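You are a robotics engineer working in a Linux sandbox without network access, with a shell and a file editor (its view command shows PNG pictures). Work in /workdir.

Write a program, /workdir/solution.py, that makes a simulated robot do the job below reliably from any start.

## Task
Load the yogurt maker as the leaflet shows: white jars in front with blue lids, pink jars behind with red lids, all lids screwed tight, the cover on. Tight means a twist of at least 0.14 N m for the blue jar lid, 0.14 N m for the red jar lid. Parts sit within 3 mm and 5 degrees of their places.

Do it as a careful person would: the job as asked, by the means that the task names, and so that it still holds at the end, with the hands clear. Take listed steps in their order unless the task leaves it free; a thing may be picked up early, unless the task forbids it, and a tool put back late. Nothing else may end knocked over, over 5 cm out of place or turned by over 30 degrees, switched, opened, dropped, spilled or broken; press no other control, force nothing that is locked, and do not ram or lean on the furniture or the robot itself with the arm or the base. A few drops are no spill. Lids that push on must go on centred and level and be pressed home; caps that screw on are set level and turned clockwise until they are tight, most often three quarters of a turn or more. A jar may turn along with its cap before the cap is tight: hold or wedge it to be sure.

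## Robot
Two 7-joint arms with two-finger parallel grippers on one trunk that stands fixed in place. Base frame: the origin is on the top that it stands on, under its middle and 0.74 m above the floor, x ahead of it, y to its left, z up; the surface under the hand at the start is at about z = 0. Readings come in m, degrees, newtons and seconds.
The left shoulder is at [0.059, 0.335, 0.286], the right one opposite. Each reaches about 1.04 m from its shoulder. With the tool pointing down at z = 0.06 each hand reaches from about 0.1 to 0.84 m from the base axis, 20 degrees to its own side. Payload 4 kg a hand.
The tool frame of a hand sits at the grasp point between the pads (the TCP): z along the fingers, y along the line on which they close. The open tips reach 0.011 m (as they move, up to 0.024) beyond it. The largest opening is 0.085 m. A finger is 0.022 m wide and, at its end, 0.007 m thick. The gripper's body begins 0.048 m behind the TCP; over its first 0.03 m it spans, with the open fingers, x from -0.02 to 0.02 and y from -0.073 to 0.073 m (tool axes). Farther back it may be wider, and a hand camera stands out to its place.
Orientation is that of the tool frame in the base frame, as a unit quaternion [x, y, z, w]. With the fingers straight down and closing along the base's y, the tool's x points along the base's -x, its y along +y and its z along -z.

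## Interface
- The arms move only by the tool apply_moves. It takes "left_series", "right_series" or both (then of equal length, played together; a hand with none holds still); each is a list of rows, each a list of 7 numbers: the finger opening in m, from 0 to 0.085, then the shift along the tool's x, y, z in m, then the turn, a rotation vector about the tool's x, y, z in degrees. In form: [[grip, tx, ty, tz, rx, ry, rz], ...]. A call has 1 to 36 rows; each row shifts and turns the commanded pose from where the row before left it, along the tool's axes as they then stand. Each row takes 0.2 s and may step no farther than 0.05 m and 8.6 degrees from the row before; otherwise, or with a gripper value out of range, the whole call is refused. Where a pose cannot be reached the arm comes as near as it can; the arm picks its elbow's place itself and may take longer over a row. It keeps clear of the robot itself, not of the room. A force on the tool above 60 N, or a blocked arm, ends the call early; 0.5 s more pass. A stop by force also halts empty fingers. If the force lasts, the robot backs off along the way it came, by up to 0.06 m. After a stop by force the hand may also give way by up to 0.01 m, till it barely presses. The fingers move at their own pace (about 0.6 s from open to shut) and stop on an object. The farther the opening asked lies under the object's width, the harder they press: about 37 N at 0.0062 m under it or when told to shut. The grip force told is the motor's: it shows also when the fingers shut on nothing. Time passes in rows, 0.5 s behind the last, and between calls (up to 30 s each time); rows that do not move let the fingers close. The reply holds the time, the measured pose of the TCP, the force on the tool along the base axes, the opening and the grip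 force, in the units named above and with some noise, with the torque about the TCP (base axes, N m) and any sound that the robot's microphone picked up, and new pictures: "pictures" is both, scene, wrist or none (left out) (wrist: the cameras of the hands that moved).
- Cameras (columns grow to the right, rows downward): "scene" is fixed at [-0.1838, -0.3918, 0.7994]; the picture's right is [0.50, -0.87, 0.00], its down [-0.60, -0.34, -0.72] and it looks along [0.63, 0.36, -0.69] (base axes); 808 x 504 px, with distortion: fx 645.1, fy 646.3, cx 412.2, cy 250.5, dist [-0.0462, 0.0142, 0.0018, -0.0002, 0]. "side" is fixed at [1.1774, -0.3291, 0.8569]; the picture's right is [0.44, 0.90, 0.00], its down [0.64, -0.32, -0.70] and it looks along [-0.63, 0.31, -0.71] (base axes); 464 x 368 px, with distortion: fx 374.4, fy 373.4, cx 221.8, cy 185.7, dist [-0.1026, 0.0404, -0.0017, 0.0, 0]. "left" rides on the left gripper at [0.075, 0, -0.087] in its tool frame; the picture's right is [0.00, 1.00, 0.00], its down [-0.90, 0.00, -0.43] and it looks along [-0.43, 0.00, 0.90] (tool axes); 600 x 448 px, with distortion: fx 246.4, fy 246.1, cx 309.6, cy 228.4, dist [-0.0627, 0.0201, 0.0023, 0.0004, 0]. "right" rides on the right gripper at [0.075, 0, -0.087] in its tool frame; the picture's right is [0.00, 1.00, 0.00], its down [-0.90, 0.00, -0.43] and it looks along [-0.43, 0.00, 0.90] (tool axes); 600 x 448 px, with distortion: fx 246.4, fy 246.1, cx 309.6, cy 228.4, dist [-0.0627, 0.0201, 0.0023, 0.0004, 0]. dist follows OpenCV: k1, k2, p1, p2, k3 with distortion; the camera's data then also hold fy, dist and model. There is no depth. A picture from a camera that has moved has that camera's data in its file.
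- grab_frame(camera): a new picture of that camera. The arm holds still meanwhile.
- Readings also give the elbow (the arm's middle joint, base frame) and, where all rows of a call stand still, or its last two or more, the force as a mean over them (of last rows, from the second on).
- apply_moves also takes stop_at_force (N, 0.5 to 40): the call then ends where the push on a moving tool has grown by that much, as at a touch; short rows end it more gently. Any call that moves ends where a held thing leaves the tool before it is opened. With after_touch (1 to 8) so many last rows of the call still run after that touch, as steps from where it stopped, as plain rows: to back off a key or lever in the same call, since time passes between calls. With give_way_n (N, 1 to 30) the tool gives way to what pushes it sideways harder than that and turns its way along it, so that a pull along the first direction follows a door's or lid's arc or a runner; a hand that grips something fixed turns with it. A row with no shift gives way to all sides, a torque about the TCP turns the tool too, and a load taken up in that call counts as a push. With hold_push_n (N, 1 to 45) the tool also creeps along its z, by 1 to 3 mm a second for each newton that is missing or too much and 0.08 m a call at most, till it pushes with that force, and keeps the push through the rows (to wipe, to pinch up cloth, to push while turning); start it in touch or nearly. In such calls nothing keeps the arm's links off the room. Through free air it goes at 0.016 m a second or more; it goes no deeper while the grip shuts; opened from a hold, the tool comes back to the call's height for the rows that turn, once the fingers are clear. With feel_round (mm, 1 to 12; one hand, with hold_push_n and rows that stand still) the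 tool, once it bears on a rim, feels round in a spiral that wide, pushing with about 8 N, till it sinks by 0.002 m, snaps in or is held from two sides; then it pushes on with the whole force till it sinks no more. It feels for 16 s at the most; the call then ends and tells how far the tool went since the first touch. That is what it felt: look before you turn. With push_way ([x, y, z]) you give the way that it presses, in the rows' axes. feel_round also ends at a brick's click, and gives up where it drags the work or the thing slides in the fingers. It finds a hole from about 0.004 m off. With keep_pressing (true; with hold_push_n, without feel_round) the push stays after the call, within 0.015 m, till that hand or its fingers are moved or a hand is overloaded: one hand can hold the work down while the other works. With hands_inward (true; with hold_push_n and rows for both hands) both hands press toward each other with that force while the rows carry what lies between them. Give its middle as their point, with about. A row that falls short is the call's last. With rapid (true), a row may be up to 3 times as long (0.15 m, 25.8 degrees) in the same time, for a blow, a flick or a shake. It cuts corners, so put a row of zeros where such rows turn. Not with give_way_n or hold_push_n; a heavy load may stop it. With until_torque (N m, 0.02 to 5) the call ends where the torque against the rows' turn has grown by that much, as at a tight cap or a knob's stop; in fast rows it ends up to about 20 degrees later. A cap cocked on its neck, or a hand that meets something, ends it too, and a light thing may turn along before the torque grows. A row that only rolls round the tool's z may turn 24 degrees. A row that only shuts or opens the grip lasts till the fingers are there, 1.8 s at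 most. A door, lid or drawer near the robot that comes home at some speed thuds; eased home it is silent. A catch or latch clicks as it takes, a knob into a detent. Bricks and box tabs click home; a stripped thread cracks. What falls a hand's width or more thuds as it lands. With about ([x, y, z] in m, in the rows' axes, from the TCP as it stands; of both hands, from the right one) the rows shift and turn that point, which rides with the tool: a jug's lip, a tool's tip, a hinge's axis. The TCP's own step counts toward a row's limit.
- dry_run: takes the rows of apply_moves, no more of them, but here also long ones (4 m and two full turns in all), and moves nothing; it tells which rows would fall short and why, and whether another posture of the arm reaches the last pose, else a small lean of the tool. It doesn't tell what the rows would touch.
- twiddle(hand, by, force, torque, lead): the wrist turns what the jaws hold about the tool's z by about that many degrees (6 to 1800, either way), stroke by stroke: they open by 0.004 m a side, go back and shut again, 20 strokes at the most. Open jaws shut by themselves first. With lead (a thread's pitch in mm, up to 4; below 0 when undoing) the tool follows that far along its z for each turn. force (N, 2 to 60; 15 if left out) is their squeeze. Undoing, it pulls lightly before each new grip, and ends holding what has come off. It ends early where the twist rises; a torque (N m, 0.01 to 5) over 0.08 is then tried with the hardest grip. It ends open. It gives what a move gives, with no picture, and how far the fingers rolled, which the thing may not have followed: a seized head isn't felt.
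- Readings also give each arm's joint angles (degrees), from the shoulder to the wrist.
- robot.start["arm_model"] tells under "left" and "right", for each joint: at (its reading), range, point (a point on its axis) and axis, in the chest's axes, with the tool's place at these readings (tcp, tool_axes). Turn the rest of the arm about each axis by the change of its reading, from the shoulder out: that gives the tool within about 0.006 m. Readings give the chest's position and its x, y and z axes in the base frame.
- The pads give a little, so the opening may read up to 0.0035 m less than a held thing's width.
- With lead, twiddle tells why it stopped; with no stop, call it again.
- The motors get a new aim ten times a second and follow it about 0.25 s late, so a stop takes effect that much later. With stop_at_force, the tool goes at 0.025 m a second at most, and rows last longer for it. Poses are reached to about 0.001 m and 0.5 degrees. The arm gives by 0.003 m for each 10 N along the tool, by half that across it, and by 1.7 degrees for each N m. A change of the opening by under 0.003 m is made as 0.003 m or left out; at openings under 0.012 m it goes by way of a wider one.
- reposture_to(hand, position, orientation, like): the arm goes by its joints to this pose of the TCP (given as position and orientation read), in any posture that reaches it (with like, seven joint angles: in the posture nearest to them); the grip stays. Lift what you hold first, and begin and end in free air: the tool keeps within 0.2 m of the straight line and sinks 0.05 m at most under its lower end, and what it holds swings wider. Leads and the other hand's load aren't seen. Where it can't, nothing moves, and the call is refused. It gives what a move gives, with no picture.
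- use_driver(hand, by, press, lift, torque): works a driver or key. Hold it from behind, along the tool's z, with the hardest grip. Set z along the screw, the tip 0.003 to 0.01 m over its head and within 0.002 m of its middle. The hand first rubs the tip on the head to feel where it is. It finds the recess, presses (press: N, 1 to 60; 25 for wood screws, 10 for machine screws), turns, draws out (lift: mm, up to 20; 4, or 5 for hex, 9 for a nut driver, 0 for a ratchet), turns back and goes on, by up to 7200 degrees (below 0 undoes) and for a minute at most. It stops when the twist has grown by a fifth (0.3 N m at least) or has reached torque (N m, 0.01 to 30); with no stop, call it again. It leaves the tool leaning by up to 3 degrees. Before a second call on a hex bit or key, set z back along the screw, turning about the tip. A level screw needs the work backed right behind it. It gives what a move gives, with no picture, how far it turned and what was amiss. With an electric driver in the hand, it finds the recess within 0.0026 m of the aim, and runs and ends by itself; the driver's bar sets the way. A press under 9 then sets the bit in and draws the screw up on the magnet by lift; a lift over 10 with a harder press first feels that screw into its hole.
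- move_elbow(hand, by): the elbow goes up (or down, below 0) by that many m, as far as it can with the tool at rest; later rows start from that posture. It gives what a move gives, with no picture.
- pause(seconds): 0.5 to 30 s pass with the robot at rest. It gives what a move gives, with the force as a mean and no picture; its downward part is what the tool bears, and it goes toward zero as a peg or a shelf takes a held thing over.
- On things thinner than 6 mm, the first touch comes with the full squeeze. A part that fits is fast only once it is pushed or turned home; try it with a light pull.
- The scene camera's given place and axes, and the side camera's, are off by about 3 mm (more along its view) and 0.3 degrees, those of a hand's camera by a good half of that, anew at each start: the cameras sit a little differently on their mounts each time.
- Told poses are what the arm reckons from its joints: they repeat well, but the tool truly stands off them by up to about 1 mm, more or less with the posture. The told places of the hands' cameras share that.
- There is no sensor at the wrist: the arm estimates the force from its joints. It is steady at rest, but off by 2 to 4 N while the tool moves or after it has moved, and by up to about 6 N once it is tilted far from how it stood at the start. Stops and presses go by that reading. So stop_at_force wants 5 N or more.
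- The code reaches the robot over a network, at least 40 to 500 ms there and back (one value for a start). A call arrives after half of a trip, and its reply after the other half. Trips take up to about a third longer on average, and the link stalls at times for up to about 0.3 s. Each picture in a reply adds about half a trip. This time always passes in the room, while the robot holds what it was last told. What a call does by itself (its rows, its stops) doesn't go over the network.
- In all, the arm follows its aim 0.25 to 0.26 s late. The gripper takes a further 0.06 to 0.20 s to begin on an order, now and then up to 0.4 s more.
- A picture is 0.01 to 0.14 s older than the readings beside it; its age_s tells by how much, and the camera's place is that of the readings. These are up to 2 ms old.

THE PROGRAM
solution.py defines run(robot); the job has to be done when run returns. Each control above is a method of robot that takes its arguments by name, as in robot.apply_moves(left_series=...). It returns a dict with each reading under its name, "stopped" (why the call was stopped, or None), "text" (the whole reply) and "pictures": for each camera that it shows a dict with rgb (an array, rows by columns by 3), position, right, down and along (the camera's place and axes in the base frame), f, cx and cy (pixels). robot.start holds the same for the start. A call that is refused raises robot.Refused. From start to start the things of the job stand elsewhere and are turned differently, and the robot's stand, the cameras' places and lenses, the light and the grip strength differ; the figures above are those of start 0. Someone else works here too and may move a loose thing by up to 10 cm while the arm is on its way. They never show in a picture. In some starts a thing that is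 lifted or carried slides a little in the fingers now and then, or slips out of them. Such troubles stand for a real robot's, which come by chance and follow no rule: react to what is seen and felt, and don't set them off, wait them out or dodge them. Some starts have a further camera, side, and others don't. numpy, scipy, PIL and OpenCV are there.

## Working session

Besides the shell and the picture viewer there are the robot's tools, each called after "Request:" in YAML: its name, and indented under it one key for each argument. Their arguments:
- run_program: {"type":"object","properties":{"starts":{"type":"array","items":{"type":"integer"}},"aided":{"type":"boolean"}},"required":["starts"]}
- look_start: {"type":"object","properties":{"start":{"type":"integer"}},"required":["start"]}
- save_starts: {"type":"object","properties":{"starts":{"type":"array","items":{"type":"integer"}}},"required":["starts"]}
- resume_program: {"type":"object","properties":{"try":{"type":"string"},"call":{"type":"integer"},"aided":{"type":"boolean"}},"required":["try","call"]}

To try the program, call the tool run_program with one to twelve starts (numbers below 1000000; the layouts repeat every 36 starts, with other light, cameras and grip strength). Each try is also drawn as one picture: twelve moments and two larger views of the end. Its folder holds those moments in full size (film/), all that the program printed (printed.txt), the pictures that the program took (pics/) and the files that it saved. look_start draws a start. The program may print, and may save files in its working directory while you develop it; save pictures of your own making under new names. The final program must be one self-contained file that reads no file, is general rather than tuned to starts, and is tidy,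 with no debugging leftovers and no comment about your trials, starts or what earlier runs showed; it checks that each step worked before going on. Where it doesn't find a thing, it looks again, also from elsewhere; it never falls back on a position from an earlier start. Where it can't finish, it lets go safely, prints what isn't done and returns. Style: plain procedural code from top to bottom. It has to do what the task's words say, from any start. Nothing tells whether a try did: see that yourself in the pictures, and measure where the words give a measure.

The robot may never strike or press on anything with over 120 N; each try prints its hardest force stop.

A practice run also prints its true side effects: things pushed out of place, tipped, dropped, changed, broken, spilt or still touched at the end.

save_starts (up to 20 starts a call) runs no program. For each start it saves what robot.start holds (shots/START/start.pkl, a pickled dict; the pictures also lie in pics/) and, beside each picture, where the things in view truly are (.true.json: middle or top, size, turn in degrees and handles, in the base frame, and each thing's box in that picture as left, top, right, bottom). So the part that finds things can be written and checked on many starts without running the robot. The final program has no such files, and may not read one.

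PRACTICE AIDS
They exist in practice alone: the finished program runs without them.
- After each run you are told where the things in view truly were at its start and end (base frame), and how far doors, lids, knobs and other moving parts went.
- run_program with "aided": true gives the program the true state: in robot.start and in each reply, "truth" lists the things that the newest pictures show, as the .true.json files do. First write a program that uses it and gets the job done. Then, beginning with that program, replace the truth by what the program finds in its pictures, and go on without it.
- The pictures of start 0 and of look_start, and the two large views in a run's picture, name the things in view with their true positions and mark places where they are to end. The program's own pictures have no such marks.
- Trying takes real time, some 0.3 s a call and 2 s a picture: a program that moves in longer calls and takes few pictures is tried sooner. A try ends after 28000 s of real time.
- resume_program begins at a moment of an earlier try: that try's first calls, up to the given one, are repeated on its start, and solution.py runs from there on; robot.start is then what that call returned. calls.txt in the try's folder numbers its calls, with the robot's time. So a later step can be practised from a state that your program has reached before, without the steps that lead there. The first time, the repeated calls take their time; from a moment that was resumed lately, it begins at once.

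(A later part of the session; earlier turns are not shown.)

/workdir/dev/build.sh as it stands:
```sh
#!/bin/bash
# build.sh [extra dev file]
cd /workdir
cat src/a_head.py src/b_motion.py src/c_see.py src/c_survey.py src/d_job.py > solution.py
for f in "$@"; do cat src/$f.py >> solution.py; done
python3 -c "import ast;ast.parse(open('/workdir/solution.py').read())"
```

```bash
cd /workdir; cat src/c_see.py src/c_survey.py
```

```text
# ---------------------------------------------------------------- pictures

def ramp(values, zero, one):
    return np.clip((values - zero) / (one - zero), 0, 1)


def colour_maps(rgb):
    """For each of COLOURS, how well each pixel matches it, and a tone that steps at its edges.

    Colours are judged against the green top, which takes out the light and the colour cast.
    """
    smooth = cv2.GaussianBlur(np.float32(rgb), (0, 0), 0.7)
    red, green, blue = cv2.split(np.log((smooth + 4) / (1 - 0.7 * smooth / 255)))
    warm, cool = red - green, blue - green
    top = (warm < 0) & (cool < -0.15) & (smooth[..., 1] > 50)
    warm, cool, light = (plane - (np.median(plane[top]) if top.mean() > 0.02 else usual)
                         for plane, usual in ((warm, -0.15), (cool, -0.38), (green, 5.4)))
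    not_wood = ramp(cool, -0.14, -0.04)
    pale = np.maximum(ramp(warm, 0.07, 0.13) * ramp(light, -0.5, -0.2), ramp(light, 0.5, 0.8))
    matches = [ramp(warm, 0.8, 1.1) * not_wood,
               ramp(cool - warm, 0.33, 0.53),
               ramp(warm, 0.3, 0.42) * ramp(warm, 1.15, 0.9) * ramp(cool, 0.02, 0.11),
               pale * ramp(warm, 0.46, 0.35) * not_wood,
               ramp(cool - warm, 0.06, 0.14) * ramp(light, 0.6, 0.35),
               ramp(light, 0.5, 0.2)]
    tones = [warm / 4, (cool - warm) / 2, warm, warm + light / 4, cool, -np.exp(light) / 6]
    return np.float32(matches), np.float32(tones)


def project(view, points):
    x, y, depth = np.moveaxis((points - view["position"]) @ view["axes"], -1, 0)
    x, y = (np.clip(value / np.maximum(depth, 1e-4), -2.5, 2.5) for value in (x, y))
    k1, k2, p1, p2, k3 = view["dist"]
    r2 = x * x + y * y
    scale = 1 + r2 * (k1 + r2 * (k2 + r2 * k3))
    return np.float32(np.stack([
        view["cx"] + view["f"] * (x * scale + 2 * p1 * x * y + p2 * (r2 + 2 * x * x)),
        view["cy"] + view["fy"] * (y * scale + 2 * p2 * x * y + p1 * (r2 + 2 * y * y))], -1))


def sample(plane, pixels):
    return cv2.remap(plane, pixels, None, cv2.INTER_LINEAR)


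def blank_out(mask, view, points):
    """Clear the mask where a convex body, given by its points, covers the picture."""
    hull = cv2.convexHull(np.int32(project(view, points)))
    cv2.fillConvexPoly(mask, hull, 0)
    cv2.polylines(mask, [hull], True, 0, 5)


def mount(view):
    """Put the camera where it was told to be, corrected by what is known of its mount."""
    told, error = view["told"], S["mount"][view["hand"]]
    axes = np.transpose([told["right"], told["down"], told["along"]])
    view["position"] = told["position"] + axes @ error[:3]
    view["axes"] = axes @ Rotation.from_rotvec(error[3:]).as_matrix()


def make_view(hand, picture):
    """A hand camera's picture with its colour maps and a mask of what the hand leaves free."""
    view = dict(picture, told=picture, hand=hand)
    view["matches"], view["tones"] = colour_maps(picture["rgb"])
    mount(view)
    view["free"] = np.pad(np.ones(np.subtract(view["rgb"].shape[:2], 8), np.float32), 4)
    position, axes = tool_frame(hand)
    for low, high in hand_boxes(S["reading"][hand + "_grip_width"])[:7]:
        blank_out(view["free"], view, position + box_edges(low, high, 0.01) @ axes.T)
    return view


def look(hand):
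    return make_view(hand, S["robot"].grab_frame(camera=hand)["pictures"][hand])


# ---------------------------------------------------------------- outlines

def edge_rows(points, outward, low, high, colour):
    """Rows of an outline: a point, its outward way, the foot and top of its wall, its colour."""
    rest = np.tile([low, high, COLOURS.index(colour)], (len(points), 1))
    return np.c_[points, np.broadcast_to(outward, np.shape(points)), rest]


def round_outline(radius, low, high, colour, middle=(0, 0)):
    outward = circle(1, 0, 40)[:, :2]
    return edge_rows(middle + radius * outward, outward, low, high, colour)


def box_outline(half, low, high, colour, count, sense=1):
    """The sides of a rectangle, with the colour inside it or, with sense -1, outside."""
    rows = []
    for outward in SIDES:
        along = np.abs(outward[::-1]) * half
        shares = np.linspace(-0.9, 0.9, max(4, int(count * along.sum() / half.max())))
        points = outward * half + np.outer(shares, along)
        rows.append(edge_rows(points, sense * outward, low, high, colour))
    return np.vstack(rows)


def outline(kind):
    """The edges by which a kind of thing is found."""
    colour = kind.split()[0]
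    if kind.endswith("lid"):
        return round_outline(0.0279, 0.005, GRIPS["lid"]["height"], colour)
    if kind.endswith("jar"):
        return round_outline(YOGURT_RADIUS, *YOGURT_Z, colour)
    if kind == "cover":
        return np.vstack([box_outline(HANDLE_HALF, COVER_HEIGHT, HANDLE_TOP, "blue", 14),
                          box_outline(COVER_HALF, 0, COVER_HEIGHT, "clear", 14)])
    if kind == "base":
        wells = [round_outline(WELL_RADIUS, DECK_Z, DECK_Z, "dark", middle)[::2]
                 for well, middle in enumerate(WELLS) if not in_well(well)]
        return np.vstack([box_outline(BASE_HALF, DECK_Z, RIM_Z, "blue", 30), *wells,
                          box_outline(BASE_HALF - RIM_WIDTH, DECK_Z, RIM_Z, "dark", 30, -1)])
    rows, ends = [], LEAFLET_LENGTH / 2 * np.array([-1, 1])
    for share in (0, 0.25, 0.5, 0.75, 1):
        y, z = LEAFLET_LEAN * share, LEAFLET_HEIGHT * share
        if share in (0, 1):
            points, outward = np.c_[np.linspace(*ends, 14)[1:-1], [y] * 12], [0, 4 * share - 2]
        else:
            points, outward = np.c_[np.repeat(ends, 4), [y] * 8], np.repeat([[-2, 0], [2, 0]], 4, 0)
        rows.append(edge_rows(points, outward, z, z, "white"))
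    return np.vstack(rows)


def free_mask(view, thing):
    """Where neither the hand nor another part may hide the thing in the picture."""
    mask = view["free"].copy()
    for other in S["things"]:
        apart = np.linalg.norm((other["place"] - thing["place"])[:2]) > 0.02
        if shape_of(other) in ("jar", "lid"):
            hides = apart or thing["kind"] == "base"
        else:
            hides = apart and other["kind"] == "base" and thing["place"][2] == 0
        if hides:
            blank_out(mask, view, to_world(other, body_points(shape_of(other))))
    return mask


def find_edges(view, mask, thing, reach):
    """Seek the edge across each free point of the thing's outline.

    Gives the points, how many pixels each edge moves as its point is shifted, and how many
    pixels away the edges were found (nan where there is none).
    """
    rows = outline(thing["kind"])
    points = to_world(thing, rows[:, :3] * [1, 1, 0])
    outward = (rows[:, 2:5] * [1, 1, 0]) @ spin(thing["yaw"]).T
    away = ((points - view["position"]) * outward).sum(1)
    points[:, 2] += np.where(away > 0, rows[:, 5], rows[:, 4])
    pixels = project(view, points)
    along, across = (project(view, points + 0.001 * way) - pixels
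                     for way in (np.cross(outward, [0, 0, 1]), outward))
    normals = along[:, ::-1] * [1, -1] / (np.linalg.norm(along, axis=1, keepdims=True) + 1e-9)
    scale = 1000 * (normals * across).sum(1)
    normals, scale = normals * np.sign(scale)[:, None], np.abs(scale)
    rates = outward * scale[:, None]
    rates[:, 2] = scale * away / (view["position"][2] - points[:, 2])

    steps = np.arange(-60, 61) / 2
    lines = np.float32(pixels[:, None] + steps[:, None] * normals[:, None])
    tones = np.array([sample(tone, lines) for tone in view["tones"]])
    tones = tones[rows[:, 6].astype(int), np.arange(len(rows))]
    free = cv2.erode(sample(mask, lines), np.ones((1, 7))) > 0.9
    drops = np.roll(tones, 3, 1) - np.roll(tones, -3, 1)
    near = free & (np.abs(steps) <= np.clip(reach * scale, 2.5, 27)[:, None])
    best = np.where(near, drops, -1).argmax(1)
    before, peak, after = np.take_along_axis(drops, best[:, None] + [-1, 0, 1], 1).T
    misses = steps[best] + (after - before) / (4 * np.maximum(2 * peak - before - after, 1e-6))
    misses[(peak < 0.05) | (peak < before) | (peak < after)] = np.nan
    seen = free[:, steps == 0].ravel()
    return points[seen], rates[seen], misses[seen]


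def robust_step(rates, misses, doubts):
    """The change that explains most of the misses; doubts tell how large its parts may be."""
    known = np.isfinite(misses)
    rates, misses = rates[known] * doubts, misses[known]
    step = np.zeros(len(doubts))
    for spread in (16, 8, 4, 2, 1.2, 0.8, 0.8):
        weighted = rates.T / (1 + ((misses - rates @ step) / spread) ** 2) ** 2
        step = np.linalg.solve(weighted @ rates + np.eye(len(doubts)), weighted @ misses)
    return step * doubts


def fit(views, thing, calibrate=False):
    """Move the thing a little, till its outline lies on the edges in the views.

    With calibrate, the camera's mount is corrected along with it. Gives the share of the free
    outline that lies on an edge, or nan if too little of it is free.
    """
    masks = [free_mask(view, thing) for view in views]
    doubts = np.r_[0.004, 0.004, 0, 0.03 * (shape_of(thing) in ("base", "cover")),
                   calibrate * np.repeat([0.002, 0.003], 3)]
    for reach in (0.01, 0.005, 0.003, 0.002):
        all_rates, misses = [], []
        for view, mask in zip(views, masks):
            mount(view)
            points, rates, missed = find_edges(view, mask, thing, reach)
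            all_rates.append(np.c_[rates, np.cross(points - thing["place"], rates)[:, 2],
                                   -rates @ view["axes"],
                                   -np.cross(points - view["position"], rates) @ view["axes"]])
            misses.append(missed)
        misses = np.concatenate(misses)
        step = robust_step(np.vstack(all_rates), misses, doubts)
        thing["place"] = thing["place"] + step[:3]
        thing["yaw"] += np.degrees(step[3])
        S["mount"][views[0]["hand"]] += step[4:]
    return np.mean(np.abs(misses) < 1.5) if len(misses) >= 14 else np.nan


def confirm(views, thing):
    """Whether the thing shows where it is thought to be; if so, its place is refined."""
    before = dict(thing)
    if fit(views, thing) > 0.45 and np.linalg.norm(thing["place"] - before["place"]) < 0.01:
        return True
    thing.update(before)
    return False


# ---------------------------------------------------------------- searching the top

def layer(views, colour, z):
    """A map of how well the plane at this height matches the colour; close views count most."""
    points = np.dstack([*GRID, np.full(GRID[0].shape, z)])
    total, weight = 0, 0.05
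    for view in views:
        pixels = project(view, points)
        distance = np.linalg.norm(points - view["position"], axis=2)
        seen = sample(view["free"], pixels) * (view["position"][2] - z) / distance ** 3
        total, weight = total + seen * sample(view["matches"][colour], pixels), weight + seen
    return np.float32(total / weight)


def votes(views, kind):
    """Maps of how well the outline fits at each place, and of the yaw at which it fits best."""
    rows = outline(kind)
    if kind == "base":
        rows = rows[rows[:, 6] == COLOURS.index("blue")]
    layers = {key: layer(views, int(key[1]), key[0]) for key in set(map(tuple, rows[:, 5:]))}
    yaws = np.arange(0, {"base": 180, "cover": 180, "leaflet": 360}.get(kind, 1), 3)
    size = int(np.linalg.norm(rows[:, :2], axis=1).max() / CELL) + 6
    scores = np.zeros((len(yaws), *GRID[0].shape), np.float32)
    for score, turn in zip(scores, spin(yaws)[:, :2, :2]):
        for key, plane in layers.items():
            own = rows[(rows[:, 5:] == key).all(1)]
            kernel = np.zeros((2 * size + 1, 2 * size + 1), np.float32)
            for out, sign in ((-0.003, 1), (0.007, -1)):
                cells = (own[:, :2] + out * own[:, 2:4]) @ turn.T / CELL + size
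                np.add.at(kernel, tuple(np.rint(cells).astype(int).T), sign / len(rows))
            score += cv2.filter2D(plane, -1, kernel, borderType=cv2.BORDER_REPLICATE)
    return scores.max(0), yaws[scores.argmax(0)]


def has_room(place):
    """Whether a thing can stand there: in front of the wall, and not where another one is."""
    behind = any((place - leaflet["place"]) @ spin(leaflet["yaw"])[:, 1] > LEAFLET_LEAN
                 for leaflet in found("leaflet"))
    nearest = min(distances(place + [0, 0, 0.01], row) for row in standing_prisms())
    return nearest > 0.015 and not behind


def carry_along():
    """What is in the wells goes with the base."""
    for thing in S["things"]:
        if thing["well"] is not None:
            thing.update(resting_spot(thing["well"], thing["place"][2]))


def search(views):
    """Find all that isn't in a well. Gives the kinds of which some are missing."""
    S["things"] = [thing for thing in S["things"] if thing["well"] is not None]
    for kind, count in COUNTS.items():
        scores, yaws = votes(views, kind)
        while len(found(kind)) < count and scores.max() > (0.55 if kind == "leaflet" else 0.35):
            cell = np.unravel_index(scores.argmax(), scores.shape)
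            place = np.array([GRID[0][cell], GRID[1][cell], 0])
            scores[np.hypot(GRID[0] - place[0], GRID[1] - place[1]) < 0.045] = 0
            thing = dict(kind=kind, place=place, yaw=float(yaws[cell]), well=None)
            if kind == "base":
                thing["yaw"] = S["base"]["yaw"] + wrap(thing["yaw"] - S["base"]["yaw"], 180)
            if kind == "leaflet" or ((kind == "base" or has_room(place))
                                     and fit(views, thing) > 0.4):
                S["things"].append(thing)
        if kind == "base" and found(kind):
            S["base"] = found(kind)[0]
            carry_along()
    return [kind for kind, count in COUNTS.items() if len(found(kind)) < count]


def survey():
    """Look over the top from above till everything is found. Gives the views."""
    views = []
    for shift in SURVEY_SHIFTS:
        for hand in ("left", "right") if S["working"] == "left" else ("right", "left"):
            for pose in [*(SURVEY[hand] + np.array(shift)), PARK[hand]]:
                if travel(hand, pose):
                    views.append(look(hand))
        missing = search(views[-12:])
        if not missing:
            return views[-12:]
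    raise Trouble("not found: " + ", ".join(missing))


def calibrate(hand):
    """Look down on the base from three sides, which shows how the camera sits on its mount."""
    use_hand(hand)
    shoulder = S["arms"][hand]["shoulder"]
    x, y, _ = S["base"]["place"] - shoulder
    swing = np.degrees(np.arctan2(y, x))
    spot = shoulder + spin(swing) @ [np.clip(np.hypot(x, y), 0.3, 0.62), 0, 0]
    views = [look(hand) for turn, z in ((-100, 0.25), (0, 0.19), (100, 0.25))
             if travel(hand, np.r_[spot[:2], z, swing + turn, 0])]
    if len(views) > 1 and fit(views, S["base"], calibrate=True) > 0.6:
        return True
    S["mount"][hand] = np.zeros(6)
    return False


def read_wall(view, side):
    """Tells 1 if that long wall of the base has the lettering, -1 if the socket, else 0."""
    z, x = np.mgrid[0.004:0.046:0.001, -0.125:0.125:0.001]
    wall = np.dstack([-side * x, np.full_like(x, side * BASE_HALF[1]), z])
    pixels = project(view, to_world(S["base"], wall))
    shade = sample(np.float32(view["rgb"][..., 0]), pixels) + 4
    ink = 1 - shade / cv2.morphologyEx(shade, cv2.MORPH_CLOSE, np.ones((27, 27)))
    patches = [(abs(x - middle) < half) & (abs(z - height) < 0.003) for middle, half, height
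               in ((-0.064, 0.045, 0.0095), (0.01, 0.015, 0.0095), (-0.073, 0.008, 0.029))]
    if sample(free_mask(view, S["base"]), pixels)[np.any(patches, 0)].mean() < 0.9:
        return 0
    letters, blank, socket = (ink[patch].mean() for patch in patches)
    return int(letters - blank > 0.08 and socket < 0.15) - int(socket > 0.35 and letters < 0.2)


def find_front():
    """Look at the base's free long wall, and set its yaw so that the front row is in front."""
    base = S["base"]
    side = np.sign((base["place"] - found("leaflet")[0]["place"]) @ spin(base["yaw"])[:, 1])
    outward = base["yaw"] + side * 90
    poses = []
    for out in (0.19, 0.15):
        eye = to_world(base, [0, side * (BASE_HALF[1] + out), 0.23])
        for turn in range(0, 360, 45):
            pose = np.r_[eye, outward + turn, 10 - 35 * np.cos(np.radians(turn))]
            pose[:3] -= orientation(pose) @ CAMERA_PLACE
            poses.append(pose)
    costs = np.array([pose_costs(hand, np.array(poses), 0.085, obstacles(hand, ahead=True))
                      + 2 * (hand != S["working"]) for hand in HANDS])
    for choice in np.argsort(costs.ravel())[:min(5, np.isfinite(costs).sum())]:
        hand, pose = HANDS[choice // len(poses)], poses[choice % len(poses)]
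        use_hand(hand)
        if travel(hand, pose):
            view = look(hand)
            marks = read_wall(view, side)
            if marks:
                base["yaw"] += 180 * (marks == side)
                return True
    return False


def get_bearings():
    """Find the things, the cameras' mounts and the base's front."""
    for hand in HANDS:
        pose = pose_now(hand)
        if pose[2] < 0.33:
            pose[:2] += 0.08 * (S["arms"][hand]["shoulder"][:2] - pose[:2])
            straight(hand, at_height(pose, 0.33))
    for _ in range(3):
        views = survey()
        if calibrate("left") and calibrate("right") and find_front():
            for thing in S["things"]:
                confirm(views, thing)
            return
    raise Trouble("the base and its front can't be made out")
```

```bash
cd /workdir; cat src/d_job.py src/log.py
```

```text
# ---------------------------------------------------------------- picking and putting

def grasp_poses(shape, place, headings, pitch):
    """Poses in which the fingers close on a thing that stands at the place."""
    grip, lean = GRIPS[shape], np.radians(pitch)
    rise = grip["tips"] + tip_reach(grip["width"]) * np.cos(lean) + 0.011 * abs(np.sin(lean))
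    positions = place + spin(headings) @ [-0.01 * np.sin(lean), 0, rise]
    return np.c_[positions, headings, np.full(len(headings), pitch)]


def best_heading(hand, shape, spot, pitch, opening, prisms):
    """The cost and the heading of the best grasp at a spot, which has a place and a yaw."""
    headings = spot["yaw"] + np.arange(0, 360, 180 if shape == "cover" else 7.5)
    poses = grasp_poses(shape, spot["place"], headings, pitch)
    above = poses + [0, 0, CARRY_Z - spot["place"][2], 0, 0]
    costs = pose_costs(hand, poses, opening, prisms) + pose_costs(hand, above, opening, prisms)
    return costs.min(), headings[costs.argmin()]


def choose_grasp(thing, spot, skip):
    """The cost, hand, heading and pitch that suit both taking the thing and setting it down."""
    shape, best = shape_of(thing), (np.inf, None, None, None)
    grip = GRIPS[shape]
    for hand in HANDS:
        prisms = obstacles(hand, [thing, *skip], ahead=True)
        for pitch in PITCHES:
            cost = abs(pitch) / 10 + (pitch < 0) + (hand != S["working"])
            if cost < best[0]:
                taking, heading = best_heading(hand, shape, thing, pitch, grip["open"], prisms)
                cost += taking
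            if cost < best[0]:
                cost += best_heading(hand, shape, spot, pitch, grip["free"], prisms)[0]
            if cost < best[0]:
                best = (cost, hand, heading, pitch)
    return best


def holding(hand):
    """Whether something is still between the shut fingers; if not, it is given up as lost."""
    if S["held"] and S["reading"][hand + "_grip_width"] < 0.008:
        S["held"] = None
    return S["held"] is not None


def lower(hand, pose):
    """Go down to the pose gently. Tells whether the hand got there without a touch."""
    return straight(hand, pose, 0.004, stop_at_force=6)


def neighbours_stay(view, thing):
    """Whether no loose thing near this one is gone from its place."""
    return not any(fit([view], dict(other)) < 0.2 for other in S["things"]
                   if shape_of(other) in ("jar", "lid") and other["place"][2] == 0
                   and np.linalg.norm(other["place"] - thing["place"]) < 0.16)


def pick(hand, thing, heading, pitch, wary):
    """Take the thing, looking at it twice on the way down. Tells whether the hand has it."""
    shape = shape_of(thing)
    grip = GRIPS[shape]
    use_hand(hand)
    S["opening"][hand] = grip["open"]
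    pose = grasp_poses(shape, thing["place"], [heading], pitch)[0]
    hover_z = pose[2] + CARRY_Z - thing["place"][2]
    if not travel(hand, at_height(pose, hover_z)):
        return False
    for height in (grip["height"] - grip["tips"] + 0.008, 0):
        view = look(hand)
        if not confirm([view], thing) or (wary and height and not neighbours_stay(view, thing)):
            break
        if shape == "cover":
            heading += wrap(thing["yaw"] - heading, 180)
        pose = grasp_poses(shape, thing["place"], [heading], pitch)[0]
        if not lower(hand, pose + [0, 0, height, 0, 0]):
            break
    else:
        if abs(set_opening(hand, 0.0) - grip["width"]) < 0.004:
            position, axes = tool_frame(hand)
            S["held"] = dict(hand=hand, thing=thing, origin=dict(thing),
                             offset=axes.T @ (thing["place"] - position) * [1, 0, 1],
                             axes=axes.T @ spin(heading_of(axes)))
        else:
            set_opening(hand, grip["open"])
    rise_to(hand, hover_z)
    return holding(hand)


def placing_pose(spot, z, heading, pitch):
    """The pose that brings the held thing's foot to this height over the spot."""
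    pose = np.r_[spot["place"][:2], z, heading, pitch]
    if shape_of(S["held"]["thing"]) == "cover":
        pose[3] += wrap(spot["yaw"] - heading, 180)
    pose[:3] -= orientation(pose) @ S["held"]["offset"]
    return pose


def carry_over(spot, skip=()):
    """Bring the held thing over the spot. Tells whether it got there."""
    hand, shape = S["held"]["hand"], shape_of(S["held"]["thing"])
    pitch = min(PITCHES, key=lambda pitch: abs(pitch - pose_now(hand)[4]))
    heading = best_heading(hand, shape, spot, pitch, GRIPS[shape]["free"], obstacles(hand, skip))[1]
    S["held"]["turn"] = heading, pitch
    return travel(hand, placing_pose(spot, CARRY_Z, heading, pitch)) & holding(hand)


def set_down(spot, allowed):
    """Lower the held thing till it touches, and let go if that is within the allowed height."""
    hand, thing, turn = (S["held"][key] for key in ("hand", "thing", "turn"))
    hover = placing_pose(spot, CARRY_Z, *turn)
    straight(hand, hover)
    for _ in range(3):
        lower(hand, placing_pose(spot, spot["place"][2] - 0.006, *turn))
        rests = thing["place"][2] < spot["place"][2] + allowed
        if rests or not holding(hand):
            S["held"] = None
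            thing.update(place=spot["place"], yaw=spot["yaw"])
            set_opening(hand, GRIPS[shape_of(thing)]["free"])
            break
        rise_to(hand, pose_now(hand)[2] + 0.006)
    rise_to(hand, hover[2])
    return S["held"] is None


def put_back():
    """Set what is held down where it was taken from."""
    if S["held"] and holding(S["held"]["hand"]):
        origin = S["held"]["origin"]
        carried = carry_over(origin, in_well(origin["well"]))
        if S["held"] and not (carried and set_down(origin, 0.025)):
            raise Trouble(f"the {origin['kind']} can't be set down")


def see_base(hand):
    """Look at the base, and take its place anew. Gives the view, or None if it has moved off."""
    view = look(hand)
    if not confirm([view], S["base"]):
        return None
    carry_along()
    return view


def put(hand, thing, well):
    """Set the held thing down in its place, let go and look. Tells whether it is seen there."""
    grip = GRIPS[shape_of(thing)]
    if not carry_over(resting_spot(well, grip["rest"]), in_well(well)):
        return False
    for _ in range(2):
        if see_base(hand) is None:
            return False
        if set_down(resting_spot(well, grip["rest"]), grip["slide"]):
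            return confirm([look(hand)], thing)
    return False


def sits_right(thing, well):
    spot = resting_spot(well, thing["place"][2])
    turned = abs(wrap(thing["yaw"] - spot["yaw"], 180))
    return np.linalg.norm(thing["place"] - spot["place"]) < 0.0035 and turned < 2


def bring(kind, well, askew=None):
    """Take a loose thing of this kind, or one that lies askew there, to its place."""
    grip = GRIPS[kind.split()[-1]]
    for attempt in range(6):
        spot = resting_spot(well, grip["rest"])
        loose = [askew] if askew else [thing for thing in found(kind) if thing["well"] is None]
        grasps = [choose_grasp(thing, spot, in_well(well)) for thing in loose]
        chosen = int(np.argmin([grasp[0] for grasp in grasps]))
        thing, (_, hand, heading, pitch) = loose[chosen], grasps[chosen]
        if hand is None:
            break
        if pick(hand, thing, heading, pitch, attempt == 0) and put(hand, thing, well):
            if shape_of(thing) == "jar" or sits_right(thing, well):
                thing.update(resting_spot(well, grip["rest"]), well=well)
                return thing
            askew = thing
        else:
            put_back()
            survey()
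            askew = None
    raise Trouble(f"no {kind} could be brought to its place")


# ---------------------------------------------------------------- screwing

def over_lid(hand, well, z):
    """The pose, with the last joint in mid range, that has the fingertips over a lid at z."""
    tips = GRIPS["lid"]["height"] + tip_reach(PRESS_OPENING)
    pose = np.r_[resting_spot(well, z + tips)["place"], 0, 0]
    pose[3] = np.angle(wrist_offset(hand, pose) @ [1, 1j, 0], deg=True)
    return pose


def touch_lid(hand, middle, sweep):
    """Wind the wrist back and come down on the lid. Gives the height at which it is met."""
    straight(hand, middle)
    start = middle + [0, 0, 0, sweep, 0]
    straight(hand, start)
    if lower(hand, start - [0, 0, 0.026, 0, 0]):
        raise Trouble("a lid isn't on its jar")
    return pose_now(hand)[2]


def turn_lid(hand, degrees, push):
    """Press on the lid and roll the hand clockwise. Gives the twist against it at the end."""
    count = int(np.ceil(degrees / 7.5))
    rows = np.vstack([np.zeros((4, 6)), np.tile([0, 0, 0, 0, 0, degrees / count], (count, 1))])
    play(hand, rows, hold_push_n=push)
    return S["reading"][hand + "_torque"][2]


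def screw(lid):
    """Turn the lid with the fingertips on its top till it is down and tight.

    The push also wedges the jar in its well, so that it turns along only at a higher twist.
    """
    well, clear_z = lid["well"], GRIPS["lid"]["rest"] + 0.012
    hand = min(HANDS, key=lambda hand: (hand != S["working"]) + pose_costs(
        hand, over_lid(hand, well, clear_z + 0.04)[None], PRESS_OPENING,
        obstacles(hand, ahead=True))[0])
    use_hand(hand)
    S["opening"][hand] = PRESS_OPENING
    if not travel(hand, over_lid(hand, well, clear_z + 0.04)) or see_base(hand) is None:
        raise Trouble(f"the {lid['kind']} can't be reached")
    middle = over_lid(hand, well, clear_z)
    straight(hand, middle)
    sweep = next((sweep for sweep in (120, 80, 60) if all(
        way_is_clear(hand, spaced(np.array([middle, middle + [0, 0, 0, turn, 0]]), 0.04))
        for turn in (sweep, -sweep))), 40)
    heights, twists = [], []
    for _ in range(int(np.ceil(THREAD_TURN / (2 * sweep)))):
        heights.append(touch_lid(hand, middle, sweep))
        turn_lid(hand, 2 * sweep, 16)
        rise_to(hand, middle[2])
    for _ in range(10):
        heights.append(touch_lid(hand, middle, 22.5))
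        twist = turn_lid(hand, 45, 29)
        rise_to(hand, middle[2])
        if heights[0] - heights[-1] > THREAD_DROP - 0.0007:
            twists.append(twist)
        if len(twists) >= 3 and np.mean(twists[-4:]) >= TIGHT_TWIST:
            break
    if len(twists) < 3:
        raise Trouble(f"a {lid['kind']} doesn't screw down")
    lid["place"] = resting_spot(well, GRIPS["lid"]["rest"] - THREAD_DROP)["place"]
    rise_to(hand, middle[2] + 0.03)


# ---------------------------------------------------------------- the job

def run(robot):
    S.clear()
    S.update(robot=robot, reading=robot.start, things=[], held=None, working=None,
             base=dict(yaw=0.0), arms={hand: read_arm(robot.start, hand) for hand in HANDS},
             opening={hand: 0.085 for hand in HANDS}, lag={hand: np.zeros(6) for hand in HANDS},
             mount={hand: np.zeros(6) for hand in HANDS})
    try:
        get_bearings()
        for row, jar, lid in ((BACK_ROW, "pink jar", "red lid"), (FRONT_ROW, "white jar", "blue lid")):
            wells = sorted(row, key=lambda well: -np.linalg.norm(resting_spot(well, 0)["place"]))
            for well in wells:
                bring(jar, well)
            for well in wells:
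                screw(bring(lid, well))
        bring("cover", None)
        park(S["working"])
    except Trouble as trouble:
        print("Not done:", trouble)


# ---- development log
import pickle as _pickle
import traceback as _tb
_run = run
_EV = []
_KINDS = {"yogurt maker base": "base", "white yogurt jar": "white jar", "pink yogurt jar": "pink jar",
          "blue jar lid": "blue lid", "red jar lid": "red lid", "clear cover": "cover", "yogurt maker leaflet": "leaflet"}


def _say(*a, loud=False):
    line = "[%d t%.0f] " % (len(S["robot"].log) - 1, S["reading"]["time"]) + " ".join(str(x) for x in a)
    _EV.append(line)
    if loud:
        print(line[:160])


class _Spy:
    def __init__(self, robot):
        self._robot, self.log, self.start, self.Refused = robot, [], robot.start, robot.Refused
        self.truth = []
        self.keep("start", {}, robot.start)

    def keep(self, name, k, r):
        slim = {a: b for a, b in r.items() if a not in ("pictures", "arm_model")}
        slim["cams"] = {c: {a: b for a, b in p.items() if a != "rgb"} for c, p in (r.get("pictures") or {}).items()}
        if slim["cams"]:
            self.truth = r.get("truth") or []
        held = S.get("held")
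        self.log.append(dict(name=name, args=k, reply=slim, held=held and dict(kind=held["thing"]["kind"], offset=held["offset"].copy(), axes=held["axes"].copy()),
                             things=[dict(t) for t in S.get("things", [])], mount={h: m.copy() for h, m in S.get("mount", {}).items()}))
        if r.get("stopped") and "as was asked" not in r["stopped"]:
            _say("STOP", r["stopped"][:200], loud="held thing left" not in r["stopped"] or bool(held))
        for line in r.get("text", "").split("\n"):
            if name not in ("move_elbow", "start") and any(w in line for w in ("out of reach", "sound", "thud", "crack", "click", "clear of")):
                _say("TEXT", line[:200], loud=True)

    def __getattr__(self, name):
        def call(**k):
            r = getattr(self._robot, name)(**k)
            self.keep(name, k, r)
            return r
        return call


def _err(thing):
    own = [t for t in S["robot"].truth if _KINDS.get(t["name"]) == thing["kind"]]
    if not own:
        return ""
    t = min(own, key=lambda t: np.linalg.norm(thing["place"][:2] - t["centre"][:2]))
    e = thing["place"] - np.r_[t["centre"][:2], t["foot_top_z"][0]]
    return "err %s" % np.round(e * 1e3, 1) + (" yaw %.1f" % wrap(thing["yaw"] - t["yaw"], 180 if thing["kind"] == "cover" else 360) if thing["kind"] in ("base", "cover") else "") + (" TILT %s" % t["tilt"] if t["tilt"] > 1 else "")


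def _wrap(name, after):
    inner = globals()[name]

    def outer(*a, **k):
        r = inner(*a, **k)
        after(r, *a, **k)
        return r
    globals()[name] = outer


_last = {}
_wrap("fit", lambda r, views, thing, **k: _last.update(q=r, place=thing["place"]))
_wrap("confirm", lambda r, views, thing: len(views) == 1 and _say("confirm", thing["kind"], r, "q%.2f" % _last["q"], np.round(_last["place"], 4), _err(thing), loud=not r))
_wrap("neighbours_stay", lambda r, *a: r or _say("neighbour gone", loud=True))
_wrap("search", lambda r, views: _say("search", len(views), r, loud=bool(r) or S["working"] is not None))
_wrap("calibrate", lambda r, hand: _say("calibrate", hand, r, "q%.2f" % _last["q"], np.round(S["mount"][hand] * 1e3, 1), loud=not r))
_wrap("read_wall", lambda r, view, side: _say("wall", r, side, loud=not r))
_wrap("travel", lambda r, hand, goal: r or _say("no travel", hand, np.round(goal, 3), loud=True))
_wrap("pick", lambda r, hand, thing, heading, pitch, wary: _say("PICK", r, thing["kind"], hand, round(heading), pitch, S["reading"][hand + "_grip_width"], loud=not r))
_wrap("put", lambda r, hand, thing, well: _say("PUT", r, thing["kind"], well, "off", np.round((thing["place"] - resting_spot(well, 0)["place"])[:2] * 1e3, 1), "yaw %.1f" % wrap(thing["yaw"] - S["base"]["yaw"], 180), loud=not r))
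_wrap("lower", lambda r, hand, pose: S["held"] and _say("lower", r, "foot %.4f" % S["held"]["thing"]["place"][2], S["reading"][hand + "_grip_width"], S["reading"][hand + "_wrist_force"]))
_wrap("sits_right", lambda r, *a: r or _say("askew", loud=True))
_wrap("touch_lid", lambda r, hand, middle, sweep: _last.update(touch=r - 0.014 - tip_reach(PRESS_OPENING)))
_wrap("turn_lid", lambda r, hand, degrees, push: _say("turn", hand, degrees, push, "touch %.4f" % _last["touch"], "twist", r, S["reading"][hand + "_wrist_force"], S["reading"][hand + "_grip_width"]))


def run(robot):
    S.clear()
    _EV.clear()
    spy = _Spy(robot)
    try:
        _run(spy)
    except Exception:
        print(_tb.format_exc()[-900:])
    finally:
        _pickle.dump(dict(log=spy.log, arm_model=robot.start.get("arm_model")), open("log.pkl", "wb"))
        open("events.txt", "w").write("\n".join(_EV) + "\n")
```

```bash
cd /workdir; cat dev/mock.py dev/vis.py dev/showlog.py dev/threads.py dev/data.py; ls; ls runs 2>/dev/null | head -40
```

```text
"""Kinematic stand-in for the robot: checks the planning on all layouts (optionally with things moved)."""
import sys,pickle,time,io,contextlib,types,copy,os; sys.path.insert(0,'/workdir/dev')
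os.environ['OMP_NUM_THREADS']='1'; os.environ['OPENBLAS_NUM_THREADS']='1'
import numpy as np
from scipy.spatial.transform import Rotation as Rot
from survey import truth
from data import things
sol=types.ModuleType('s'); exec(compile(''.join(open('/workdir/src/'+f).read() for f in ['a_head.py','b_motion.py','c_see.py','c_survey.py','d_job.py']),'all','exec'),sol.__dict__)
S=sol.S
def pose_of(p,R): return np.r_[p,sol.heading_of(R),np.degrees(np.arctan2(R[2,0],-R[2,2]))]
class Mock:
    class Refused(Exception): pass
    def __init__(s,n,seed):
        s.start=pickle.load(open(f'/workdir/shots/{n}/start.pkl','rb')); s.T=things(truth(n)); s.seed=seed
        s.q={h:np.array(s.start[h+'_joint angles']) for h in sol.HANDS}; s.g={h:.085 for h in sol.HANDS}; s.t=0; s.calls=0; s.pics=0; s.rep=0; s.el=0; s.roll=0; s.width=.054; s.notes=[]
    def read(s,stopped=None):
        r=dict(stopped=stopped,time=round(s.t,1),text='')
        for h in sol.HANDS:
            pts,ax,R=sol.forward(h,s.q[h]); r[h+'_position']=pts[-1]; r[h+'_orientation']=Rot.from_matrix(R).as_quat(); r[h+'_joint angles']=np.round(s.q[h],1).tolist()
            r[h+'_grip_width']=s.g[h] or s.width; r[h+'_wrist_force']=[0,0,0]; r[h+'_torque']=[0,0,.2]; r[h+'_elbow']=np.round(pts[3],3)
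        return r
    def apply_moves(s,left_series=None,right_series=None,**k):
        s.calls+=1
        for h,rows in(('left',left_series),('right',right_series)):
            if not rows: continue
            assert 1<=len(rows)<=36
            pts,ax,R=sol.forward(h,s.q[h]); p=pts[-1]
            for row in rows:
                row=np.array(row); s.g[h]=row[0]
                assert np.linalg.norm(row[1:4])<=.05 and (np.linalg.norm(row[4:])<=8.6 or (not row[1:6].any() and abs(row[6])<=24)),row
                p=p+R@row[1:4]; R=R@Rot.from_rotvec(row[4:],degrees=True).as_matrix(); stop=None
                floor=.077-min(s.roll,450)/450*.005+.014+sol.tip_reach(.036)
                if 'stop_at_force' in k and row[0]==.036 and p[2]<floor: p[2]=floor; stop='touch'
                s.q[h]=sol.track(h,s.q[h],pose_of(p,R)[None])[0]
                pts=sol.forward(h,s.q[h])[0]
                if sol.joint_room(h,s.q[h])<0 or np.linalg.norm(pts[-1]-p)>.003: s.notes.append('LIMIT %s %s %s'%(h,np.round(s.q[h]),np.round(p,3)))
                s.t+=max(.2,np.linalg.norm(row[1:4])/.025*('stop_at_force' in k))
                if 'hold_push_n' in k: s.roll+=row[6]
                if stop: s.t+=.8; return s.read(stop)
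        s.t+=.8; return s.read()
    def reposture_to(s,hand,position,orientation,like):
        pose=pose_of(position,Rot.from_quat(orientation).as_matrix())
        s.q[hand]=sol.track(hand,np.array(like),np.array([pose,pose]))[-1]; s.t+=2; s.rep+=1; s.calls+=1; return s.read()
    def move_elbow(s,hand,by):
        pose=sol.pose_now(hand); up=sol.elbow_up(hand,pose); s.el+=1; s.calls+=1; s.t+=2
        for _ in range(30):
            hinges=sol.forward(hand,np.array([s.q[hand],up]))[1][:,3]
            if hinges[0]@hinges[1]>np.cos(np.radians(24)): break
            s.q[hand]=sol.track(hand,s.q[hand]+.1*(up-s.q[hand]),np.array([pose,pose]))[-1]
        return s.read()
def look(hand): S['robot'].pics+=1; return {}
def search(views):
    m=S['robot']
    if not S['things']:
        S['things']=m.T; S['base']=sol.found('base')[0]
        if m.seed:
            rng=np.random.default_rng(m.seed)
            for t in m.T:
                if sol.shape_of(t) in('jar','lid') and rng.random()<.5:
                    for _ in range(20):
                        a=rng.uniform(0,6.3); p=t['place']+rng.uniform(.04,.1)*np.array([np.cos(a),np.sin(a),0])
                        if min(sol.distances(p+[0,0,.01],r) for r in sol.standing_prisms([t]))>.047: t['place']=p; break
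    else: m.notes.append('resurvey')
    return []
sol.look=look; sol.search=search; sol.confirm=lambda v,t:True; sol.fit=lambda *a,**k:1.0; sol.read_wall=lambda v,side:-side
_travel=sol.travel; _pick=sol.pick; _choose=sol.choose_grasp
def travel(hand,goal):
    ok=_travel(hand,goal)
    if not ok: S['robot'].notes.append('no way %s %s->%s'%(hand,np.round(sol.pose_now(hand),2),np.round(goal,2)))
    if not ok and os.environ.get('WHY'): why(hand,goal)
    return ok
def why(hand,goal):
    s=sol; P=lambda *a:print(*a,file=sys.stderr)
    P('WHY',hand,'from',np.round(s.pose_now(hand),3),np.round(s.joints_now(hand)),'to',np.round(goal,3),np.round(s.elbow_up(hand,goal)))
    for k,w in enumerate(s.ways(hand,goal)):
        if k not in (0,1,2,3,8,10,16): continue
        q=np.vstack([s.joints_now(hand),s.track(hand,s.joints_now(hand),w)]); room=s.joint_room(hand,q); ob=s.obstacles(hand)
        near=s.gaps(hand,q,np.vstack([s.pose_now(hand),w]),S['opening'][hand],ob); bad=near-np.minimum(.004,near[0]-.002); i,j=np.unravel_index(bad.argmin(),bad.shape)
        c=s.forward(hand,q)[0]; e=(c[:,3]-c[:,1])@s.spin(s.found('leaflet')[0]['yaw'])[:,1]
        P('   ',k,'reach %.3f'%np.linalg.norm(s.wrist_offset(hand,w),axis=1).max(),'room %.0f@%d/%d'%(room.min(),room.argmin(),len(w)),np.round(q[room.argmin()]),'end',np.round(q[-1]),'elbow %.3f..%.3f max %.3f'%(e[0],e[-1],e.max()),'gap %.3f@%d ob%d'%(near[i,j],i,j),np.round(ob[j][:3],2))
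def pick(hand,thing,heading,pitch,*a):
    m=S['robot']; m.width=sol.GRIPS[sol.shape_of(thing)]['width']; m.plans.append('%s%d:%.0f'%(hand[0],pitch,m.costs.get(id(thing),0))); return _pick(hand,thing,heading,pitch,*a)
def choose(thing,*a):
    r=_choose(thing,*a); S['robot'].costs[id(thing)]=r[0]; return r
_screw=sol.screw
def screw(lid): S['robot'].roll=0; return _screw(lid)
sol.screw=screw
sol.travel=travel; sol.pick=pick; sol.choose_grasp=choose
def one(a):
    n,seed=a; m=Mock(n,seed); m.plans=[]; m.costs={}; t=time.time(); out=io.StringIO()
    with contextlib.redirect_stdout(out): sol.run(m)
    return ' '.join(map(str,[n,'cpu %.0f sim %.0f calls %d pics %d rep %d el %d'%(time.time()-t,m.t,m.calls,m.pics,m.rep,m.el),' '.join(m.plans),m.notes[:3] or '',out.getvalue().strip()]))
if __name__=='__main__':
    from multiprocessing import Pool
    seed=int(os.environ.get('SEED',0)); starts=[int(a) for a in sys.argv[1:]] or range(36)
    for o in Pool(2).imap(one,[(n,seed and seed*100+n) for n in starts]): print(o,flush=True)
import sys; sys.path.insert(0,'/workdir/dev')
from data import *
import types,time
s=types.ModuleType('s')
exec(compile(''.join(open('/workdir/src/'+f).read() for f in ['a_head.py','b_motion.py','c_see.py']+[f for f in ['c_survey.py'] if os.path.exists('/workdir/src/'+f)]),'all','exec'),s.__dict__)
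S=s.S
np.set_printoptions(precision=2,suppress=True,linewidth=200)
def begin(run):
    st=start(run); S.clear()
    S.update(reading=st,things=[],held=None,leaflet=None,base=None,arms={h:s.read_arm(st,h) for h in s.HANDS},mount={h:np.zeros(6) for h in s.HANDS},opening={h:.085 for h in s.HANDS})
    return things(st['truth'])
def views(run,upto=999):
    out=[]
    for n,(i,h,p,last,T,held) in enumerate(shots(run)):
        if n>=upto: break
        S['reading']=last; v=s.make_view(h,p); v.update(i=i,T=T,held=held,last=last); out.append(v)
    return out
def draw(v,things,reach=.002,scale=2,crop=None):
    im=cv2.resize(v['rgb'],None,fx=scale,fy=scale,interpolation=cv2.INTER_CUBIC)
    for t in things:
        P,R,M=s.find_edges(v,s.free_mask(v,t),t,reach)
        for uv,m in zip(s.project(v,P),M):
            cv2.circle(im,tuple(np.int32(np.rint((uv+.5)*scale-.5)).tolist()),1,(255,0,255) if np.isnan(m) else (0,255,0) if abs(m)<1.5 else (255,255,0),-1)
    if crop: im=im[crop[1]*scale:crop[3]*scale,crop[0]*scale:crop[2]*scale]
    return im.copy()
def sheet(ims,cols,out='/workdir/dev/a.png'):
    ims=list(ims)
    while len(ims)%cols: ims.append(ims[0]*0)
    cv2.imwrite(out,np.vstack([np.hstack(ims[i:i+cols]) for i in range(0,len(ims),cols)])[:,:,::-1])
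import sys,pickle,numpy as np
from scipy.spatial.transform import Rotation as Rot
L=pickle.load(open(sys.argv[1]+'/log.pkl','rb'))['log']
a,b=int(sys.argv[2]),int(sys.argv[3]); watch=sys.argv[4] if len(sys.argv)>4 else None
for i in range(a,min(b+1,len(L))):
    e=L[i]; r=e['reply']; k=e['args']
    h='left' if 'left_series' in k else 'right' if 'right_series' in k else k.get('hand') or k.get('camera')
    s=f"{i} {e['name'][:6]} {h}"
    if h and h+'_position' in r:
        R=Rot.from_quat(r[h+'_orientation']).as_matrix()
        rows=k.get(h+'_series',[[0]])
        s+=f" n{len(rows)} g{rows[0][0]} t{r['time']:.1f} p{np.round(r[h+'_position'],4).tolist()} h{np.degrees(np.arctan2(R[0,1],-R[1,1])):.1f} pi{np.degrees(np.arctan2(R[2,0],-R[2,2])):.1f} ro{np.degrees(np.arcsin(R[2,1])):.1f} F{r[h+'_wrist_force']} T{r[h+'_torque']} w{r[h+'_grip_width']} {({a:b for a,b in k.items() if 'series' not in a and a not in('position','orientation','like','hand')}) or ''} {(r['stopped'] or '')[:70]}"
    if watch and r.get('truth') and r['cams']:
        s+=' '+str([(t['centre'],t['yaw'],t['tilt']) for t in r['truth'] if watch in t['name']])
    print(s)
import sys,pickle,numpy as np
for run in sys.argv[1:]:
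    L=pickle.load(open(run+'/log.pkl','rb'))['log']
    hist={}
    for i,e in enumerate(L):
        r=e['reply']
        if not r['cams'] or not r.get('truth'): continue
        T=r['truth']; base=[t for t in T if 'base' in t['name']]
        for l in T:
            if 'lid' in l['name'] and 0.07<l['foot_top_z'][0]<0.08:
                j=[t for t in T if t['name'].endswith('jar') and np.hypot(*(np.array(t['centre'])-l['centre'])[:2])<.006]
                if not j or not base: continue
                a=np.radians(base[0]['yaw']); d=np.array(l['centre'][:2])-base[0]['centre'][:2]
                key=(round((d[0]*np.cos(a)+d[1]*np.sin(a))/.076),int(np.sign(-d[0]*np.sin(a)+d[1]*np.cos(a))))
                hist.setdefault(key,[]).append((i,(j[0]['yaw']-l['yaw'])%360,l['foot_top_z'][0]))
    for k,h in hist.items():
        out=[]
        for i,a,z in h:
            d=(a-h[0][1]+20)%360-20
            if z<.0732 and d<200: d+=360
            if not out or out[-1]!=(d,z): out.append((d,z))
        print(run[5:],k,out)
import json,pickle,glob,os,numpy as np,cv2
KINDS = {"yogurt maker base": "base", "white yogurt jar": "white jar", "pink yogurt jar": "pink jar",
         "blue jar lid": "blue lid", "red jar lid": "red lid", "clear cover": "cover", "yogurt maker leaflet": "leaflet"}
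def things(T):
    out=_things(T)
    for t in out:
        if t["kind"]=="leaflet":
            a=np.radians(t["yaw"]); t["place"]=t["place"]-.096*np.array([-np.sin(a),np.cos(a),0])
    return out
def _things(T): return [dict(kind=KINDS[t["name"]], place=np.r_[t["centre"][:2], t["foot_top_z"][0]], yaw=float(t["yaw"]), well=None, tilt=t["tilt"]) for t in T if t["name"] in KINDS]
def shots(run):
    """yield (index, hand, picture dict with rgb, last reading with poses, truth things, held)"""
    D=pickle.load(open(run+'/log.pkl','rb')); last=None
    files={h:sorted(glob.glob(f'{run}/pics/*_{h}.png')) for h in('left','right')}
    for i,e in enumerate(D['log']):
        r=e['reply']
        if 'left_position' in r: last=r
        for h in('right','left'):
            if h in r['cams'] and files[h]:
                f=files[h].pop(0); assert np.allclose(json.load(open(f[:-3]+'json'))['position'],r['cams'][h]['position'],atol=1e-3)
                yield i,h,dict(r['cams'][h],file=f,rgb=cv2.imread(f)[:,:,::-1].copy()),last,things(r.get('truth') or []),e['held']
def start(run):
    D=pickle.load(open(run+'/log.pkl','rb')); return dict(D['log'][0]['reply'],arm_model=D['arm_model'])
dev
pics
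runs
shots
solution.py
src
start0
002_start1
004_start35
005_start0
006_start0
007_start0
008_start0
009_start0
010_start0
011_start0
012_start0
014_start0
015_start2
015_start29
015_start35
015_start8
016_start0
017_start29
018_start29
019_start29
020_start1
020_start10
020_start14
020_start17
020_start20
020_start23
020_start26
020_start30
020_start32
020_start4
020_start7
020_start71
```

```bash
cd /workdir; dev/build.sh log
```

```text
(no output)
```

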